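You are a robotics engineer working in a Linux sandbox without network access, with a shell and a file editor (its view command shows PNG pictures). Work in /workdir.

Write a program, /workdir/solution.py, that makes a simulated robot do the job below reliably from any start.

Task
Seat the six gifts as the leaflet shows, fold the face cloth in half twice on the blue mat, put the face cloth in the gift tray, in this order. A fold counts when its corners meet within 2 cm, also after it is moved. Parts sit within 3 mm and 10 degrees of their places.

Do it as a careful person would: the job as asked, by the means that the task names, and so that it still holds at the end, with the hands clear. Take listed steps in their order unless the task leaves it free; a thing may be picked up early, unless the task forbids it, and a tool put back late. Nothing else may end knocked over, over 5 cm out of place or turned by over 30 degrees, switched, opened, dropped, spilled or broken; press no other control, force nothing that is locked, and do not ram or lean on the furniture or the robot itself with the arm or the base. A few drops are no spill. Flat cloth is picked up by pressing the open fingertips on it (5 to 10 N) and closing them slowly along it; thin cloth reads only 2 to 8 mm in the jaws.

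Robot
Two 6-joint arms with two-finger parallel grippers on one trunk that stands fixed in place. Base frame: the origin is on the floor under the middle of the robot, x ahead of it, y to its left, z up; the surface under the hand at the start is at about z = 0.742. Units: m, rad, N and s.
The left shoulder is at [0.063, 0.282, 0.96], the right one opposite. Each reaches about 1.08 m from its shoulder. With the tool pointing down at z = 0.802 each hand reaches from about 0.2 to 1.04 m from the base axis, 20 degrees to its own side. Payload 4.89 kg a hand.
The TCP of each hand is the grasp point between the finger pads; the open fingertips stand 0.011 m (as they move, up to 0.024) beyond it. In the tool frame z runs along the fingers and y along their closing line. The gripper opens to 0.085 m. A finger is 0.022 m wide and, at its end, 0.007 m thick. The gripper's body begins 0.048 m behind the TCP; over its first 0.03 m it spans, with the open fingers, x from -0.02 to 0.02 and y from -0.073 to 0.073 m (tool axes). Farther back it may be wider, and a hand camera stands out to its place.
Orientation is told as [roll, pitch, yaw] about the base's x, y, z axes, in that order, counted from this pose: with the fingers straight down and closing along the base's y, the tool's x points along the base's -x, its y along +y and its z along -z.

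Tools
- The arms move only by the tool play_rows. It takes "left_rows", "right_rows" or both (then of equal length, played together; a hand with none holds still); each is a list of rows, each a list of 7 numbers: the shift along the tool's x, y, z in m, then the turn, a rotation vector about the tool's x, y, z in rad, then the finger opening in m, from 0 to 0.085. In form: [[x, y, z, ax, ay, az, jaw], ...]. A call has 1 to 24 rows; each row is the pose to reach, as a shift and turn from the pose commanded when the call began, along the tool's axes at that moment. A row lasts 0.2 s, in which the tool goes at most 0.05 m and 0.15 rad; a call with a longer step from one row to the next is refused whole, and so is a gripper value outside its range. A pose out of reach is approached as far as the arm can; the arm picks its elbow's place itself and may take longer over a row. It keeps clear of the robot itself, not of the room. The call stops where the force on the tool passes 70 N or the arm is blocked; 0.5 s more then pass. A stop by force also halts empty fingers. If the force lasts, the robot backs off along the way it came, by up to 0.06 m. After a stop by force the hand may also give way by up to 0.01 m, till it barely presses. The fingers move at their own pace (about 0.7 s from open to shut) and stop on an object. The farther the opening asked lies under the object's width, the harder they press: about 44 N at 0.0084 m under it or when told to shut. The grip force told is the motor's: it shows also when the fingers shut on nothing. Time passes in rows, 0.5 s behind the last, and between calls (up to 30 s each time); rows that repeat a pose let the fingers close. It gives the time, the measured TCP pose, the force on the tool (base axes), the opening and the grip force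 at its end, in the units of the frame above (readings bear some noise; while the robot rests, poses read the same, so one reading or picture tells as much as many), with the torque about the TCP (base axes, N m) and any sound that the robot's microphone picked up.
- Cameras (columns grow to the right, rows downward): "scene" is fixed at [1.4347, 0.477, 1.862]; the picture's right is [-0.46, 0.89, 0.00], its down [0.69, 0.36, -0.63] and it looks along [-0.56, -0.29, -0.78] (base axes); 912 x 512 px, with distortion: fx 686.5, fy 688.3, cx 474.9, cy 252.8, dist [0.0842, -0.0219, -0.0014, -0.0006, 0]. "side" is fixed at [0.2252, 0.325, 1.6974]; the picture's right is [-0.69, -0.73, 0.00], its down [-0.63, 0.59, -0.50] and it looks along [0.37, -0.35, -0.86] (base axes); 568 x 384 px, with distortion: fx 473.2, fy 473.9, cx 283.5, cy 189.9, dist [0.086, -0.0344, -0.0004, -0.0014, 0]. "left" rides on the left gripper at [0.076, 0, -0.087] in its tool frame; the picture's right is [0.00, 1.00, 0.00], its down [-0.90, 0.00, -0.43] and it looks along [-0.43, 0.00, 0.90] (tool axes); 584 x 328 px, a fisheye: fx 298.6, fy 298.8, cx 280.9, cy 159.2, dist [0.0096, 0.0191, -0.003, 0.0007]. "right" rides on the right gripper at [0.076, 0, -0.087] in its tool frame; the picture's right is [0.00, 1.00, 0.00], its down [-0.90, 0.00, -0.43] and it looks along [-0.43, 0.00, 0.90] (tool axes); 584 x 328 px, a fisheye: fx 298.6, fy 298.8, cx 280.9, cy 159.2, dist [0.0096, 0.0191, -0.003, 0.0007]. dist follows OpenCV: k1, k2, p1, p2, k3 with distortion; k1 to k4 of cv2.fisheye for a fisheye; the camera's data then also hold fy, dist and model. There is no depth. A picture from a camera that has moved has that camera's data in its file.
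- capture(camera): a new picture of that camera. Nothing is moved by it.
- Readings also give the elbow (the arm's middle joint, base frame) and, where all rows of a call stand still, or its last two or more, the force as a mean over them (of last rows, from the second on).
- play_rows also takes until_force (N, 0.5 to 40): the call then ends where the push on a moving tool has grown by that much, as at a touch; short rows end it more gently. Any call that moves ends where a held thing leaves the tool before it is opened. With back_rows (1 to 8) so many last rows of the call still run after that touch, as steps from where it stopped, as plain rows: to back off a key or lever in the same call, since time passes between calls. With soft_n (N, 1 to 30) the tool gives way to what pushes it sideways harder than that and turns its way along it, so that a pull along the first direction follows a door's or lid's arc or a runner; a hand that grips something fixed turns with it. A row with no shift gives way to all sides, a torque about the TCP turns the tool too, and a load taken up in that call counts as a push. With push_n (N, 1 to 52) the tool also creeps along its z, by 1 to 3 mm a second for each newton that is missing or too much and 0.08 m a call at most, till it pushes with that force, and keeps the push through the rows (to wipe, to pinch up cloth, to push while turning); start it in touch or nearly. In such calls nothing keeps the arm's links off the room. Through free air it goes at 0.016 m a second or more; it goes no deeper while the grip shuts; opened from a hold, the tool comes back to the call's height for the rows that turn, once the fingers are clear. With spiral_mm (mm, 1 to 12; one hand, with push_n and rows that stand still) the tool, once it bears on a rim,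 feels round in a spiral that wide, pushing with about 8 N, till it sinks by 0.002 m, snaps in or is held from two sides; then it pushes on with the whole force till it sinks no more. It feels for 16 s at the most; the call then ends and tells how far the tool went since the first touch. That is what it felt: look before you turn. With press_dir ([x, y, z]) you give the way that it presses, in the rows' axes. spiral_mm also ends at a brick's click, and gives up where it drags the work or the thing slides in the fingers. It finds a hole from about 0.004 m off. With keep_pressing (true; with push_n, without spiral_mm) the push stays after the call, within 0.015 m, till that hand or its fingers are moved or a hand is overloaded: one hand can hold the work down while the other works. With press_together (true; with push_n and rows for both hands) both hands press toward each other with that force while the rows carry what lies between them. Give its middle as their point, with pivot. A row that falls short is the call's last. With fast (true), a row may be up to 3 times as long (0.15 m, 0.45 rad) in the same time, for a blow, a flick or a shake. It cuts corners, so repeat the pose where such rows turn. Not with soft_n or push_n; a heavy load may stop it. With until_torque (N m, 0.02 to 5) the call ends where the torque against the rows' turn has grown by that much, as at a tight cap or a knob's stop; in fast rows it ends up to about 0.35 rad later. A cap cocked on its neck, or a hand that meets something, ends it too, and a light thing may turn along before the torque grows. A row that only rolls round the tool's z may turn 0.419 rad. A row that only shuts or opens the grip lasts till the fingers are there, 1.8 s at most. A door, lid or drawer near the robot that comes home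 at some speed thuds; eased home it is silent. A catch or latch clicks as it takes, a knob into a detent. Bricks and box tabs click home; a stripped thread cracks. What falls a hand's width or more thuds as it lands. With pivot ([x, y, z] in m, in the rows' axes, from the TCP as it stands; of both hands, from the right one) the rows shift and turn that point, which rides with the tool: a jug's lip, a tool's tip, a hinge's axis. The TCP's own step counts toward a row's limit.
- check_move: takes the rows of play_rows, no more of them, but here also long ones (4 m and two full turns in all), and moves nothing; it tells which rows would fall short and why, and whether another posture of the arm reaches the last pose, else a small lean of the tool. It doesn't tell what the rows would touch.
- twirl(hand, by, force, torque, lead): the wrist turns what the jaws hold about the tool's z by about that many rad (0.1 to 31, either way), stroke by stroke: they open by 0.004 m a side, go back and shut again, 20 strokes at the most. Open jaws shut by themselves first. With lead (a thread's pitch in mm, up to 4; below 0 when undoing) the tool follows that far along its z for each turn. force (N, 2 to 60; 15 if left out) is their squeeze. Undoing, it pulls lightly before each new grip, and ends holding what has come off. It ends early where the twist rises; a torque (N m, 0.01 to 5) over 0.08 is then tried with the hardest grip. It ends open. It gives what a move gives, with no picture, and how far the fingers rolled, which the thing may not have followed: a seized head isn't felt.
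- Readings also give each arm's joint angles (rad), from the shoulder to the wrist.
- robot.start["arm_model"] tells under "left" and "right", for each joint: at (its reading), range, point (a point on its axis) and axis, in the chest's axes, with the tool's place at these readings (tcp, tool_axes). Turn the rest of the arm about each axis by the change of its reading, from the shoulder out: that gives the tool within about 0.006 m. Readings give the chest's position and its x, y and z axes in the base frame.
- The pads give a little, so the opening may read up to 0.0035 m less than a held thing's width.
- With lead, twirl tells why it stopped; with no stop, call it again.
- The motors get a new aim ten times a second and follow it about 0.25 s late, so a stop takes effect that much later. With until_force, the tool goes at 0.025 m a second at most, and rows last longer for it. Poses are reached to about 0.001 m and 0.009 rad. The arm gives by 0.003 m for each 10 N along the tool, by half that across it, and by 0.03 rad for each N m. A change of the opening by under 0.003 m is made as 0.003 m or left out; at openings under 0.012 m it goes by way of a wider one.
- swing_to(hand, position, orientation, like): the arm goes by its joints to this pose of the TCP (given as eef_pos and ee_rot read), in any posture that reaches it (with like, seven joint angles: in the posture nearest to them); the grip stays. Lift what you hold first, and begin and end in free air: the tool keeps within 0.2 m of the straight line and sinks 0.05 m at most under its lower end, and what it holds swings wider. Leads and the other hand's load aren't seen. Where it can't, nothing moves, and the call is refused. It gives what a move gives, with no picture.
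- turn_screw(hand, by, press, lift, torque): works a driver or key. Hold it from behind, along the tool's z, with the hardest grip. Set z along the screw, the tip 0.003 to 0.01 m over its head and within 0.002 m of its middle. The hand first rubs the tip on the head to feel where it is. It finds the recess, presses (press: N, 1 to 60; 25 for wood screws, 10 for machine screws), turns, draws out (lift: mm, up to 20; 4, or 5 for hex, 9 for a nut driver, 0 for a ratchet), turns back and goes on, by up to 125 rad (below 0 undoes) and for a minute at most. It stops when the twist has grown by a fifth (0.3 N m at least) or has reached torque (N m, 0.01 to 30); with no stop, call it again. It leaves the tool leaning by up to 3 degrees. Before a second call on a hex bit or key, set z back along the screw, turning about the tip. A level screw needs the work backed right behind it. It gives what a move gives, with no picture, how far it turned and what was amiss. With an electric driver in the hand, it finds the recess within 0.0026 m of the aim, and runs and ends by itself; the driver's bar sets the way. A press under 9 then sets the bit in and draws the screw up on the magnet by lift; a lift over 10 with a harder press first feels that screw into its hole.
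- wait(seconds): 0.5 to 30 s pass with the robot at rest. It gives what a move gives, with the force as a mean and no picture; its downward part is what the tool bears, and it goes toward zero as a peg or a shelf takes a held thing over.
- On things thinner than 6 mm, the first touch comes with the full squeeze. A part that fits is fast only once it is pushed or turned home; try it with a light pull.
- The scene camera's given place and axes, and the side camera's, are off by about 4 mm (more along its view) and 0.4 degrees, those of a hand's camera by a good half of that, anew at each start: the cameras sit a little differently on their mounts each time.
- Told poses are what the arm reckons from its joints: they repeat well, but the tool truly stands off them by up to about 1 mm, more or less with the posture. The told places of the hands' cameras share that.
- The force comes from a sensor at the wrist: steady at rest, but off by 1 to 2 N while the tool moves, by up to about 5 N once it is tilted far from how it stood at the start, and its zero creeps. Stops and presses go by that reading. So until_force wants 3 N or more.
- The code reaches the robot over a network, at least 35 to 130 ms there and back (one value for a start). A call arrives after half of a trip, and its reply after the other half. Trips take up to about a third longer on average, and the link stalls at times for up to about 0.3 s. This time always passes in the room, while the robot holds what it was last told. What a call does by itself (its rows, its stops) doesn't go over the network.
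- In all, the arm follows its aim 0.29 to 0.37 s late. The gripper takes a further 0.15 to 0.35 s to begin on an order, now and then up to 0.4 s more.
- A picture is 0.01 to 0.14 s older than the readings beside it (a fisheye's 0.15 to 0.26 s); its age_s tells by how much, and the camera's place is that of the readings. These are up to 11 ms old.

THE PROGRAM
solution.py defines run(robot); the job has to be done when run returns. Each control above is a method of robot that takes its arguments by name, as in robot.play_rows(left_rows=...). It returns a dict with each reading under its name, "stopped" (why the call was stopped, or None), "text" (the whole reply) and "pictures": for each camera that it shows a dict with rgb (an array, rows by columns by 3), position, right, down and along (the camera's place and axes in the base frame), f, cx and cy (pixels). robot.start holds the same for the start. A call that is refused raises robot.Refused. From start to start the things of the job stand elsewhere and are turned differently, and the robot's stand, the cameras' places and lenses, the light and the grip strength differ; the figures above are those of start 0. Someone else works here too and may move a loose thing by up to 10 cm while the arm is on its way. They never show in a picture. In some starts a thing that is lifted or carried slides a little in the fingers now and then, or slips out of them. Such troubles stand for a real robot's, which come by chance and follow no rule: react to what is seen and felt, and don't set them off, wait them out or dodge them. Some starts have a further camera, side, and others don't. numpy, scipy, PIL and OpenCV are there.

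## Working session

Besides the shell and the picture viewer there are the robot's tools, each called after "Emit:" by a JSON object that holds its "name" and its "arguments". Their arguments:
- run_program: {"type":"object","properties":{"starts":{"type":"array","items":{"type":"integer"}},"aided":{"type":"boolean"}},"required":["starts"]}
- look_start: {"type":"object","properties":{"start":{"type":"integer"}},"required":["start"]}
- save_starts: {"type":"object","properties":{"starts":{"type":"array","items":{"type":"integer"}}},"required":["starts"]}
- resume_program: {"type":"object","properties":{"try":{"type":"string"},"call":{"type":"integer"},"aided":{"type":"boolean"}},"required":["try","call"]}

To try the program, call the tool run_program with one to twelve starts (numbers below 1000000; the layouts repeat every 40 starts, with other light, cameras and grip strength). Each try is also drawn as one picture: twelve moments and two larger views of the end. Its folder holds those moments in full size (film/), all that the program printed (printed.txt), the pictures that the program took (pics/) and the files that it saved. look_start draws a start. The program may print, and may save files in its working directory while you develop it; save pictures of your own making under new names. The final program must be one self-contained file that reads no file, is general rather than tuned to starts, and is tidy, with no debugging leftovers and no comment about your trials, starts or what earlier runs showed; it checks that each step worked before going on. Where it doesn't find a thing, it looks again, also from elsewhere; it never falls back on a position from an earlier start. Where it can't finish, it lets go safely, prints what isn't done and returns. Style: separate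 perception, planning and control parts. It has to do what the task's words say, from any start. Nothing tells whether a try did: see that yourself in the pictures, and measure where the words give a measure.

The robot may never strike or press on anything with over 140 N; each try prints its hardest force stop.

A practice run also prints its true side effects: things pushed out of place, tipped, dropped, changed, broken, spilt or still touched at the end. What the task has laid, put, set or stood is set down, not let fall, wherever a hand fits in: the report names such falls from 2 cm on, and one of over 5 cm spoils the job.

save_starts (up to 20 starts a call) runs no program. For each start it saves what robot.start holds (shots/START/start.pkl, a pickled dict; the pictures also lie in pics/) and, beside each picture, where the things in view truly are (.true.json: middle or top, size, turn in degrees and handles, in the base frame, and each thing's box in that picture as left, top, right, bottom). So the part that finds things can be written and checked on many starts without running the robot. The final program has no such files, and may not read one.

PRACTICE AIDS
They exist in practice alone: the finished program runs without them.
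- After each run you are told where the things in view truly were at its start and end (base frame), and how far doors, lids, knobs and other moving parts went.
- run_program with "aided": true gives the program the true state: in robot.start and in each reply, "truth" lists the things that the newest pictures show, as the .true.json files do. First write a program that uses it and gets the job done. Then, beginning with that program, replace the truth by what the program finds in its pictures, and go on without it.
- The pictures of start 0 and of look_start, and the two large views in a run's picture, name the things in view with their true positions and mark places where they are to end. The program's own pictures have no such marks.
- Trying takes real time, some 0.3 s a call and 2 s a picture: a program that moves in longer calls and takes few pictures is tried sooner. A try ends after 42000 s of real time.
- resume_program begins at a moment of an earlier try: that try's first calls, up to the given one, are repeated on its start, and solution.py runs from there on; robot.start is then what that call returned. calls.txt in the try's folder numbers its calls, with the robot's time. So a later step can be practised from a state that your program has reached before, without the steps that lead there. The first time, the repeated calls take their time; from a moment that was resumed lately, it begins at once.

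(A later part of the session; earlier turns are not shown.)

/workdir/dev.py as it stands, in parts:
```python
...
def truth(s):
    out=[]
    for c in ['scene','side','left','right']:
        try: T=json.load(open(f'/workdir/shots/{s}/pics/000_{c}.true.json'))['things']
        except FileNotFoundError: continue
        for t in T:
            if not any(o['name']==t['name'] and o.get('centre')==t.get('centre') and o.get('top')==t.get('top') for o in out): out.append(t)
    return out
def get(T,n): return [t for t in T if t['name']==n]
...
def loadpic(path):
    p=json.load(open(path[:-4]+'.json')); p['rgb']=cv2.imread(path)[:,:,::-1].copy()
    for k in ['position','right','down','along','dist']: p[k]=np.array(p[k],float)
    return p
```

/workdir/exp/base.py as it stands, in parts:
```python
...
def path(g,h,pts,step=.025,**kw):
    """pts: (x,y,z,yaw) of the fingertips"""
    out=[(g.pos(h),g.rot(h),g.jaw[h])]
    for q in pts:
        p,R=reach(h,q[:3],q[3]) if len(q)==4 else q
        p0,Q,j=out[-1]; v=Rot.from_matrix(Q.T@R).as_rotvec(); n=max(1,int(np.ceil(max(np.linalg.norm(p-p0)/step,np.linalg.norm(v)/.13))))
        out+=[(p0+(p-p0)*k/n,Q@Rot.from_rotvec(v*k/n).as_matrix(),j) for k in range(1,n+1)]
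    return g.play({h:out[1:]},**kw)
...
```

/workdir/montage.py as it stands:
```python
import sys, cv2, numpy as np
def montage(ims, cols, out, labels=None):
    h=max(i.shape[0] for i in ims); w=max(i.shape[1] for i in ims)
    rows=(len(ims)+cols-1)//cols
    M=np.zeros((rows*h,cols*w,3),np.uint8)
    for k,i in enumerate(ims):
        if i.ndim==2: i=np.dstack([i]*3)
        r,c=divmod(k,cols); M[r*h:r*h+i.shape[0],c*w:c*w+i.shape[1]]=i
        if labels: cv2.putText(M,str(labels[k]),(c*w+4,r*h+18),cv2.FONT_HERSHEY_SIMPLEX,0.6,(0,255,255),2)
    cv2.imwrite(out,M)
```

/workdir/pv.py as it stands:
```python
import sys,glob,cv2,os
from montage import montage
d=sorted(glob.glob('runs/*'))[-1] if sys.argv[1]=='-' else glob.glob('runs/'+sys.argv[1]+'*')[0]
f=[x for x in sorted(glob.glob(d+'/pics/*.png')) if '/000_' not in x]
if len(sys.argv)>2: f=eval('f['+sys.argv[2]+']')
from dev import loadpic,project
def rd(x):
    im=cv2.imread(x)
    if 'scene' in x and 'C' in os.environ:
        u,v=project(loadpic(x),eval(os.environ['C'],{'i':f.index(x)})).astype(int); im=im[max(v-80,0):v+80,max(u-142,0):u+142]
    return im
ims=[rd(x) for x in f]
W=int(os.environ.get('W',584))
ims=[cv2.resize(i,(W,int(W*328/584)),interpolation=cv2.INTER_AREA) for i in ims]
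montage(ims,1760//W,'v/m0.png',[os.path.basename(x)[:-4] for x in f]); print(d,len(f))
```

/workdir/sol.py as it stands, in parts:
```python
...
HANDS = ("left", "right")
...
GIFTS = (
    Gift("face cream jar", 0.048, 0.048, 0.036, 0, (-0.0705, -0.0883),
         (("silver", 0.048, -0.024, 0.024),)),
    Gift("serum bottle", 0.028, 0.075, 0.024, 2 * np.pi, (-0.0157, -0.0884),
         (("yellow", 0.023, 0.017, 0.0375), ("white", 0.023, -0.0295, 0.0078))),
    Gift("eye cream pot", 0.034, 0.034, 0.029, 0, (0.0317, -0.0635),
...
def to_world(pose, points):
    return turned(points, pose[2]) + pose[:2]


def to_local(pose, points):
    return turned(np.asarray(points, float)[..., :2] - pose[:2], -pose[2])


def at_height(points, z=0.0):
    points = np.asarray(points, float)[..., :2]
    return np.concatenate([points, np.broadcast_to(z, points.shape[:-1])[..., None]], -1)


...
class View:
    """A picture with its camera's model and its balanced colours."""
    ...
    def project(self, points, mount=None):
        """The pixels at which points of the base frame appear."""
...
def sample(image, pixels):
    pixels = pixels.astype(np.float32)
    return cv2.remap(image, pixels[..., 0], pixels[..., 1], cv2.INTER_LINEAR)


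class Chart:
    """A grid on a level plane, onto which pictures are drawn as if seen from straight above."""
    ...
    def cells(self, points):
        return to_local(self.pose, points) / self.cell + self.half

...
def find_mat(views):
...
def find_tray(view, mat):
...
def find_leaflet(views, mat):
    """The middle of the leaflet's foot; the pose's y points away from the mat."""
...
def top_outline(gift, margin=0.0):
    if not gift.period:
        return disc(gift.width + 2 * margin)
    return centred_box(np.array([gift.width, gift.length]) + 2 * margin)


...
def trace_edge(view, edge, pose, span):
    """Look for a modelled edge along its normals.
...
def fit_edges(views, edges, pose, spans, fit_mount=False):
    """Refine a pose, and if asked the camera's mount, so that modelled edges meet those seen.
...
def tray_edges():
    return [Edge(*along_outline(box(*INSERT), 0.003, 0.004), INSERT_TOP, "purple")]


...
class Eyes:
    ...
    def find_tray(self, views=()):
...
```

Emit:
{"name": "run_program", "arguments": {"starts": [5,8,13,16,17,25], "aided": true}}

```text
start 5: the program ran to its end; ended at 32 s after 21 calls; force stops 0; side effects: none; picture: runs/020_start5/film.png
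truly, at the start (base frame, m): gift tray middle [0.514, 0.178, 0.759], turned -134.0 degrees; face cream jar middle [0.713, 0.279, 0.76], turned -140.0 degrees; serum bottle middle [0.833, 0.326, 0.754], turned -102.0 degrees; eye cream pot middle [0.854, 0.236, 0.756], turned -70.0 degrees; lip balm pot middle [0.791, 0.274, 0.756], turned -45.0 degrees; guest soap middle [0.611, 0.446, 0.754], turned 62.0 degrees; guest soap middle [0.658, 0.362, 0.754], turned 133.0 degrees; face cloth middle [0.836, 0.536, 0.768], its own corners [[0.885, 0.593, 0.745], [0.808, 0.5, 0.745], [0.754, 0.445, 0.745], [0.901, 0.528, 0.773]], 23% lying open; blue mat top [0.689, 0.334, 0.742], turned -141.0 degrees; gift tray top [0.552, 0.141, 0.746], turned -134.0 degrees; gift leaflet middle [0.805, -0.011, 0.873], turned -142.0 degrees
truly, at the end (base frame, m): gift tray middle [0.514, 0.178, 0.759], turned -134.0 degrees; face cream jar middle [0.713, 0.279, 0.76], turned -140.0 degrees; serum bottle middle [0.833, 0.326, 0.754], turned -102.0 degrees; eye cream pot middle [0.854, 0.236, 0.756], turned -70.0 degrees; lip balm pot middle [0.791, 0.274, 0.756], turned -45.0 degrees; guest soap middle [0.611, 0.446, 0.754], turned 62.0 degrees; guest soap middle [0.658, 0.362, 0.754], turned 133.0 degrees; face cloth middle [0.836, 0.536, 0.768], its own corners [[0.885, 0.593, 0.745], [0.808, 0.5, 0.745], [0.754, 0.445, 0.745], [0.901, 0.528, 0.773]], 23% lying open; blue mat top [0.689, 0.334, 0.742], turned -141.0 degrees; gift tray top [0.552, 0.141, 0.746], turned -134.0 degrees; gift leaflet middle [0.805, -0.011, 0.873], turned -142.0 degrees
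32.0

start 8: the program ran to its end; ended at 32 s after 20 calls; force stops 0; side effects: none; picture: runs/020_start8/film.png
truly, at the start (base frame, m): gift tray middle [0.404, 0.022, 0.759], turned 179.0 degrees; face cream jar middle [0.522, -0.214, 0.76], turned 105.0 degrees; serum bottle middle [0.583, -0.064, 0.754], turned -17.0 degrees; eye cream pot middle [0.628, -0.199, 0.756], turned -36.0 degrees; lip balm pot middle [0.657, -0.051, 0.756], turned -145.0 degrees; guest soap middle [0.729, -0.195, 0.754], turned -173.0 degrees; guest soap middle [0.663, 0.08, 0.754], turned 0.0 degrees; face cloth middle [0.861, 0.026, 0.768], its own corners [[0.936, 0.036, 0.745], [0.816, 0.018, 0.745], [0.738, 0.017, 0.745], [0.904, -0.023, 0.773]], 24% lying open; blue mat top [0.642, -0.04, 0.742], turned 177.0 degrees; gift tray top [0.404, -0.031, 0.746], turned 179.0 degrees; gift leaflet middle [0.505, -0.372, 0.873], turned 173.0 degrees; boxed perfume middle [0.763, -0.637, 0.925], turned 94.0 degrees; boxed perfume middle [0.837, -0.64, 0.925], turned 91.0 degrees
truly, at the end (base frame, m): gift tray middle [0.404, 0.022, 0.759], turned 179.0 degrees; face cream jar middle [0.522, -0.214, 0.76], turned 105.0 degrees; serum bottle middle [0.583, -0.064, 0.754], turned -17.0 degrees; eye cream pot middle [0.628, -0.199, 0.756], turned -36.0 degrees; lip balm pot middle [0.657, -0.051, 0.756], turned -145.0 degrees; guest soap middle [0.729, -0.195, 0.754], turned -173.0 degrees; guest soap middle [0.663, 0.08, 0.754], turned 0.0 degrees; face cloth middle [0.861, 0.026, 0.768], its own corners [[0.936, 0.036, 0.745], [0.816, 0.018, 0.745], [0.738, 0.017, 0.745], [0.904, -0.023, 0.773]], 24% lying open; blue mat top [0.642, -0.04, 0.742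], turned 177.0 degrees; gift tray top [0.404, -0.031, 0.746], turned 179.0 degrees
32.0

start 13: the program ran to its end; ended at 37 s after 22 calls; force stops 0; side effects: none; picture: runs/020_start13/film.png
truly, at the start (base frame, m): gift tray middle [0.82, 0.018, 0.759], turned -77.0 degrees; face cream jar middle [0.756, 0.305, 0.76], turned 4.0 degrees; serum bottle middle [0.896, 0.411, 0.754], turned -69.0 degrees; eye cream pot middle [0.945, 0.235, 0.756], turned 116.0 degrees; lip balm pot middle [0.844, 0.301, 0.756], turned -73.0 degrees; guest soap middle [0.82, 0.223, 0.754], turned -90.0 degrees; guest soap middle [0.71, 0.218, 0.754], turned 40.0 degrees; face cloth middle [0.679, 0.46, 0.768], its own corners [[0.635, 0.52, 0.745], [0.712, 0.424, 0.748], [0.742, 0.357, 0.745], [0.706, 0.518, 0.759]], 24% lying open; blue mat top [0.796, 0.263, 0.742], turned -78.0 degrees; gift tray top [0.872, 0.03, 0.746], turned -77.0 degrees
truly, at the end (base frame, m): gift tray middle [0.82, 0.018, 0.759], turned -77.0 degrees; face cream jar middle [0.756, 0.305, 0.76], turned 4.0 degrees; serum bottle middle [0.896, 0.411, 0.754], turned -69.0 degrees; eye cream pot middle [0.945, 0.235, 0.756], turned 116.0 degrees; lip balm pot middle [0.844, 0.301, 0.756], turned -73.0 degrees; guest soap middle [0.82, 0.223, 0.754], turned -90.0 degrees; guest soap middle [0.71, 0.218, 0.754], turned 40.0 degrees; face cloth middle [0.679, 0.46, 0.768], its own corners [[0.635, 0.52, 0.745], [0.712, 0.424, 0.748], [0.742, 0.357, 0.745], [0.706, 0.518, 0.759]], 24% lying open; blue mat top [0.796, 0.263, 0.742], turned -78.0 degrees; gift tray top [0.872, 0.03, 0.746], turned -77.0 degrees
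37.0

start 16: the program ran to its end; ended at 42 s after 22 calls; force stops 0; side effects: none; picture: runs/020_start16/film.png
truly, at the start (base frame, m): gift tray middle [0.753, -0.269, 0.759], turned -98.0 degrees; face cream jar middle [0.968, -0.174, 0.76], turned -62.0 degrees; serum bottle middle [0.794, 0.006, 0.754], turned -82.0 degrees; eye cream pot middle [0.712, 0.093, 0.756], turned 30.0 degrees; lip balm pot middle [0.92, -0.092, 0.756], turned 13.0 degrees; guest soap middle [0.794, -0.071, 0.754], turned 10.0 degrees; guest soap middle [0.708, -0.027, 0.754], turned -44.0 degrees; face cloth middle [0.868, 0.16, 0.768], its own corners [[0.811, 0.214, 0.745], [0.907, 0.133, 0.748], [0.953, 0.081, 0.745], [0.893, 0.218, 0.766]], 24% lying open; blue mat top [0.809, -0.049, 0.742], turned -97.0 degrees; gift tray top [0.805, -0.276, 0.746], turned -98.0 degrees
truly, at the end (base frame, m): gift tray middle [0.753, -0.269, 0.759], turned -98.0 degrees; face cream jar middle [0.968, -0.174, 0.76], turned -62.0 degrees; serum bottle middle [0.794, 0.006, 0.754], turned -82.0 degrees; eye cream pot middle [0.712, 0.093, 0.756], turned 30.0 degrees; lip balm pot middle [0.92, -0.092, 0.756], turned 13.0 degrees; guest soap middle [0.794, -0.071, 0.754], turned 10.0 degrees; guest soap middle [0.708, -0.027, 0.754], turned -44.0 degrees; face cloth middle [0.868, 0.16, 0.768], its own corners [[0.811, 0.214, 0.745], [0.907, 0.133, 0.748], [0.953, 0.081, 0.745], [0.893, 0.218, 0.766]], 24% lying open; blue mat top [0.809, -0.049, 0.742], turned -97.0 degrees; gift tray top [0.805, -0.276, 0.746], turned -98.0 degrees
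41.5

start 17: the program ran to its end; ended at 32 s after 21 calls; force stops 0; side effects: none; picture: runs/020_start17/film.png
truly, at the start (base frame, m): gift tray middle [0.411, -0.115, 0.759], turned -171.0 degrees; face cream jar middle [0.623, -0.04, 0.76], turned -108.0 degrees; serum bottle middle [0.636, 0.068, 0.754], turned -161.0 degrees; eye cream pot middle [0.681, -0.176, 0.756], turned 155.0 degrees; lip balm pot middle [0.808, -0.107, 0.756], turned -63.0 degrees; guest soap middle [0.753, 0.024, 0.754], turned 117.0 degrees; guest soap middle [0.54, 0.117, 0.754], turned -134.0 degrees; face cloth middle [0.882, -0.038, 0.769], its own corners [[0.945, 0.01, 0.745], [0.845, -0.054, 0.745], [0.781, -0.095, 0.745], [0.938, -0.073, 0.755]], 23% lying open; blue mat top [0.642, -0.066, 0.742], turned -177.0 degrees; gift tray top [0.419, -0.167, 0.746], turned -171.0 degrees; gift leaflet middle [0.58, -0.423, 0.873], turned -179.0 degrees; boxed perfume middle [0.826, -0.647, 0.925], turned 100.0 degrees; boxed perfume middle [0.899, -0.643, 0.925], turned 97.0 degrees; boxed perfume middle [0.829, -0.72, 0.925], turned 97.0 degrees
truly, at the end (base frame, m): gift tray middle [0.411, -0.115, 0.759], turned -171.0 degrees; face cream jar middle [0.623, -0.04, 0.76], turned -108.0 degrees; serum bottle middle [0.636, 0.068, 0.754], turned -161.0 degrees; eye cream pot middle [0.681, -0.176, 0.756], turned 155.0 degrees; lip balm pot middle [0.808, -0.107, 0.756], turned -63.0 degrees; guest soap middle [0.753, 0.024, 0.754], turned 117.0 degrees; guest soap middle [0.54, 0.117, 0.754], turned -134.0 degrees; face cloth middle [0.882, -0.038, 0.769], its own corners [[0.945, 0.01, 0.745], [0.845, -0.054, 0.745], [0.781, -0.095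, 0.745], [0.938, -0.073, 0.755]], 23% lying open; blue mat top [0.642, -0.066, 0.742], turned -177.0 degrees; gift tray top [0.419, -0.167, 0.746], turned -171.0 degrees; gift leaflet middle [0.58, -0.423, 0.873], turned -179.0 degrees
32.0

start 25: the program ran to its end; ended at 35 s after 20 calls; force stops 0; side effects: none; picture: runs/020_start25/film.png
truly, at the start (base frame, m): gift tray middle [0.544, -0.135, 0.759], turned -10.0 degrees; face cream jar middle [0.722, -0.134, 0.76], turned -15.0 degrees; serum bottle middle [0.87, -0.116, 0.754], turned 129.0 degrees; eye cream pot middle [0.806, -0.263, 0.756], turned 47.0 degrees; lip balm pot middle [0.739, 0.004, 0.756], turned 23.0 degrees; guest soap middle [0.876, -0.381, 0.754], turned 38.0 degrees; guest soap middle [0.707, -0.363, 0.754], turned -161.0 degrees; face cloth middle [1.012, -0.177, 0.769], its own corners [[1.08, -0.141, 0.745], [0.971, -0.2, 0.748], [0.911, -0.217, 0.745], [1.057, -0.225, 0.745]], 21% lying open; blue mat top [0.783, -0.187, 0.742], turned 174.0 degrees; gift tray top [0.553, -0.083, 0.746], turned -10.0 degrees; gift leaflet middle [0.651, -0.512, 0.873], turned 171.0 degrees
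truly, at the end (base frame, m): gift tray middle [0.544, -0.135, 0.759], turned -10.0 degrees; face cream jar middle [0.722, -0.134, 0.76], turned -15.0 degrees; serum bottle middle [0.87, -0.116, 0.754], turned 129.0 degrees; eye cream pot middle [0.806, -0.263, 0.756], turned 47.0 degrees; lip balm pot middle [0.739, 0.004, 0.756], turned 23.0 degrees; guest soap middle [0.876, -0.381, 0.754], turned 38.0 degrees; guest soap middle [0.707, -0.363, 0.754], turned -161.0 degrees; face cloth middle [1.012, -0.177, 0.769], its own corners [[1.08, -0.141, 0.745], [0.971, -0.2, 0.748], [0.911, -0.217, 0.745], [1.057, -0.225, 0.745]], 21% lying open; blue mat top [0.783, -0.187, 0.742], turned 174.0 degrees; gift tray top [0.553, -0.083, 0.746], turned -10.0 degrees; gift leaflet middle [0.651, -0.512, 0.873], turned 171.0 degrees
34.9
```

```bash
cd /workdir && cat > t/ba.py <<'E'
import sys,glob; sys.path.insert(0,'/workdir')
from dev import *
import sol
from sol import *
ims=[]; G=[]
for s in (5,8,13,16,17,25):
    F=sorted(glob.glob(f'runs/020_start{s}/pics/*.png')); T=truth(s); tr=[t for t in get(T,'gift tray') if 'centre' in t][0]
    V=[View(loadpic(f),opening=.085 if f[-6:] in('ft.png','ht.png') else None) for f in F]
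    mat=find_mat(V[:4]); 
    for vs in (V[:5],[v for v,f in zip(V[:5],F) if 'side' not in f]):
        sc,lf=find_leaflet(vs,mat); L=get(T,'gift leaflet'); print(s,'leaf',round(sc,2),to_local(lf,L[0]['centre']) if L else lf)
    for h in HANDS:
        vs=[v for v,f in zip(V[5:],F[5:]) if h in f]
        pose=find_tray(vs[1],mat)[1]
        q,pose,m=fit_edges(vs,tray_edges(),pose,(.012,.006,.003),True)
        e=tray_edges()[0]; tr_=[trace_edge(v,e,pose,.003) for v in vs]
        def res(x):
            P=(e.points-[0,-.0887])*(1+x[9:11])+[0,-.0887]
            return np.concatenate([((v.project(at_height(to_world(x,P),x[11]),x[3:9])-t[0])*t[1]).sum(1)[t[3]] for v,t in zip(vs,tr_)]+[x[3:6]/.003,x[6:9]/.004])
        r=least_squares(res,np.r_[pose,m,0,0,e.z],x_scale=.001,loss='cauchy'); x=r.x
        print(h,round(q,2),(pose[:2]-tr['centre'][:2])*1000,(m*1000).round(1),'| size',((1+x[9:11])*[204,106.6]).round(1),'z',x[11].round(4),'rms',r.fun.std().round(2),(x[3:9]*1000).round(1)); G.append(x[9:])
        for v in vs: v.mount=x[3:9]
        ch=Chart((*to_world(x,(0,-.0887)),x[2]),(.22,.12),.000125)
        for v in vs:
            px=v.project(at_height(ch.points,x[11])); w=sample(v.clear,px)[...,None]; ims.append((sample(v.rgb,px)*w,w))
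print(np.mean(G,0),np.std(G,0))
im=sum(i[0] for i in ims)/sum(i[1] for i in ims); np.save('v/ins.npy',im)
im=np.clip((im[...,::-1]-40)*1.5,0,255).astype(np.uint8).copy(); ch=Chart((0,-.0887,0),(.22,.12),.000125)
for g in GIFTS: cv2.polylines(im,[ch.cells(top_outline(g)+g.pocket).round().astype(np.int32)],True,(0,255,0))
cv2.imwrite('v/m0.png',im)
E
python t/ba.py
```

```text
5 leaf 1.88 [-0.0035  0.0921]
5 leaf 1.17 [-0.0096  0.1017]
left 1.0 [ 1.4478 -0.2976] [ 3.  -0.1 -0.4  3.4 -2.5 -9.3] | size [202.3 105.8] z 0.7754 rms 0.22 [ 3.  -0.1  0.8  2.8 -2.8 -2.9]
right 0.93 [5.4246 6.5345] [  1.    1.2  -2.7   0.4  -2.1 -81. ] | size [202.4 106.2] z 0.5989 rms 2.3 [ -0.5 -48.2 167.2   9.8   3.4 -52.6]
8 leaf 1.54 [0.2209 0.1132]
8 leaf 1.13 [0.3109 0.1132]
left 1.0 [ 2.0334 -0.8516] [ -3.6   0.9   1.4  -7.5   1.9 -14.4] | size [203.9 106.7] z 0.777 rms 0.31 [ -3.6   1.4  -0.5  -7.6   1.7 -13.1]
right 0.94 [ 2.7224 -0.9913] [ -2.1  -3.3  -0.  -10.6   7.7 -19.5] | size [205.2 108. ] z 0.7707 rms 0.65 [ -2.7  -3.9   1.5  -8.8  10.5 -44.9]
13 leaf 1.56 [1.0692 0.2209 4.9216]
13 leaf 0.96 [1.0594 0.2188 4.8916]
left 1.0 [ 0.9508 -0.9627] [ 3.7  0.6  2.1 -2.7 -3.7 -2.1] | size [202.6 106.1] z 0.7767 rms 0.27 [ 3.7  1.2  1.6 -2.5 -3.3 -0.1]
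right 1.0 [ 1.3992 -0.7399] [-2.8  1.2  0.3 -4.6  1.6 19.2] | size [201.  105.2] z 0.778 rms 0.36 [-3.2  1.8  0.2 -5.5  3.5 22.4]
16 leaf 2.15 [ 1.0219 -0.1966  4.6216]
16 leaf 1.52 [ 1.0219 -0.1966  4.6216]
left 0.98 [ 0.6145 -1.5735] [ 1.7  0.2 -2.1 -4.8 -4.5 15.3] | size [202.3 106.3] z 0.7793 rms 0.33 [ 2.2  2.5 -5.  -2.4 -5.6 18.5]
right 1.0 [ 0.5168 -0.0675] [-0.5 -0.5 -0.2 -5.3  0.6 -0.3] | size [200.9 105.3] z 0.8771 rms 1.23 [ -0.5  29.4 -95.1  -3.8   1.    3.9]
17 leaf 1.46 [0.3377 0.1256]
17 leaf 1.09 [0.2214 0.1155]
left 0.99 [1.3621 0.1419] [ -0.5  -1.   -3.2 -10.1   7.1 -26.7] | size [201.5 105.8] z 0.7744 rms 0.46 [ -0.3  -1.4  -0.5 -11.2   6.  -24.1]
right 0.94 [-0.5544 -0.6128] [ 0.5  0.6 -0.6 -3.3  7.8  2.9] | size [200.6 105.1] z 0.7072 rms 1.12 [  0.2 -19.1  67.6  -2.6   6.5  41.1]
25 leaf 1.9 [0.0018 0.093 ]
25 leaf 1.31 [0.0018 0.093 ]
left 0.97 [ 2.6789 -0.352 ] [-0.1 -1.4 -1.5 -6.5 -6.8 24.8] | size [206.3 108.5] z 0.7255 rms 0.7 [  0.5 -16.3  42.9  -7.7  -9.7  31.3]
right 1.0 [1.673  0.3286] [-1.7 -1.7 -2.1 -6.9  6.2 19.3] | size [202.8 106.2] z 0.7744 rms 0.38 [-1.6 -1.7 -0.6 -6.3  6.1 28.1]
[-0.0067 -0.0032  0.7595] [0.0081 0.0095 0.0617]
```

View /workdir/v/m0.png

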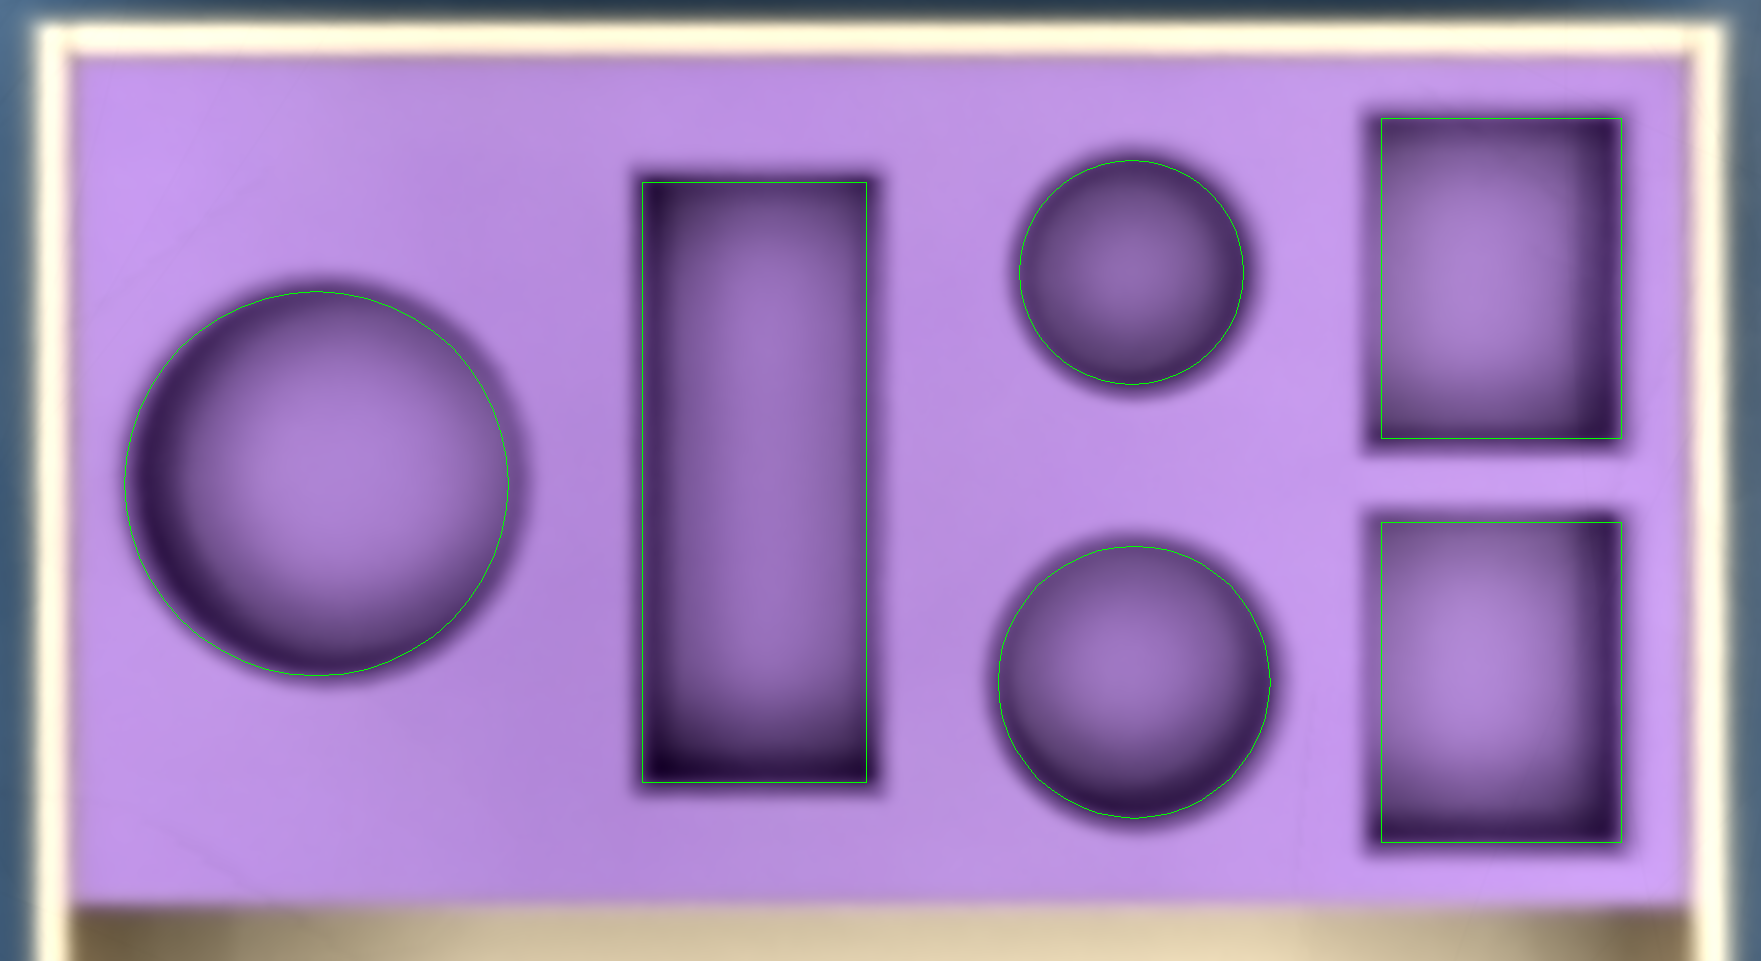

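```bash
cd /workdir && python pv.py 020_start8 "0:6"
```

```text
runs/020_start8 6
```

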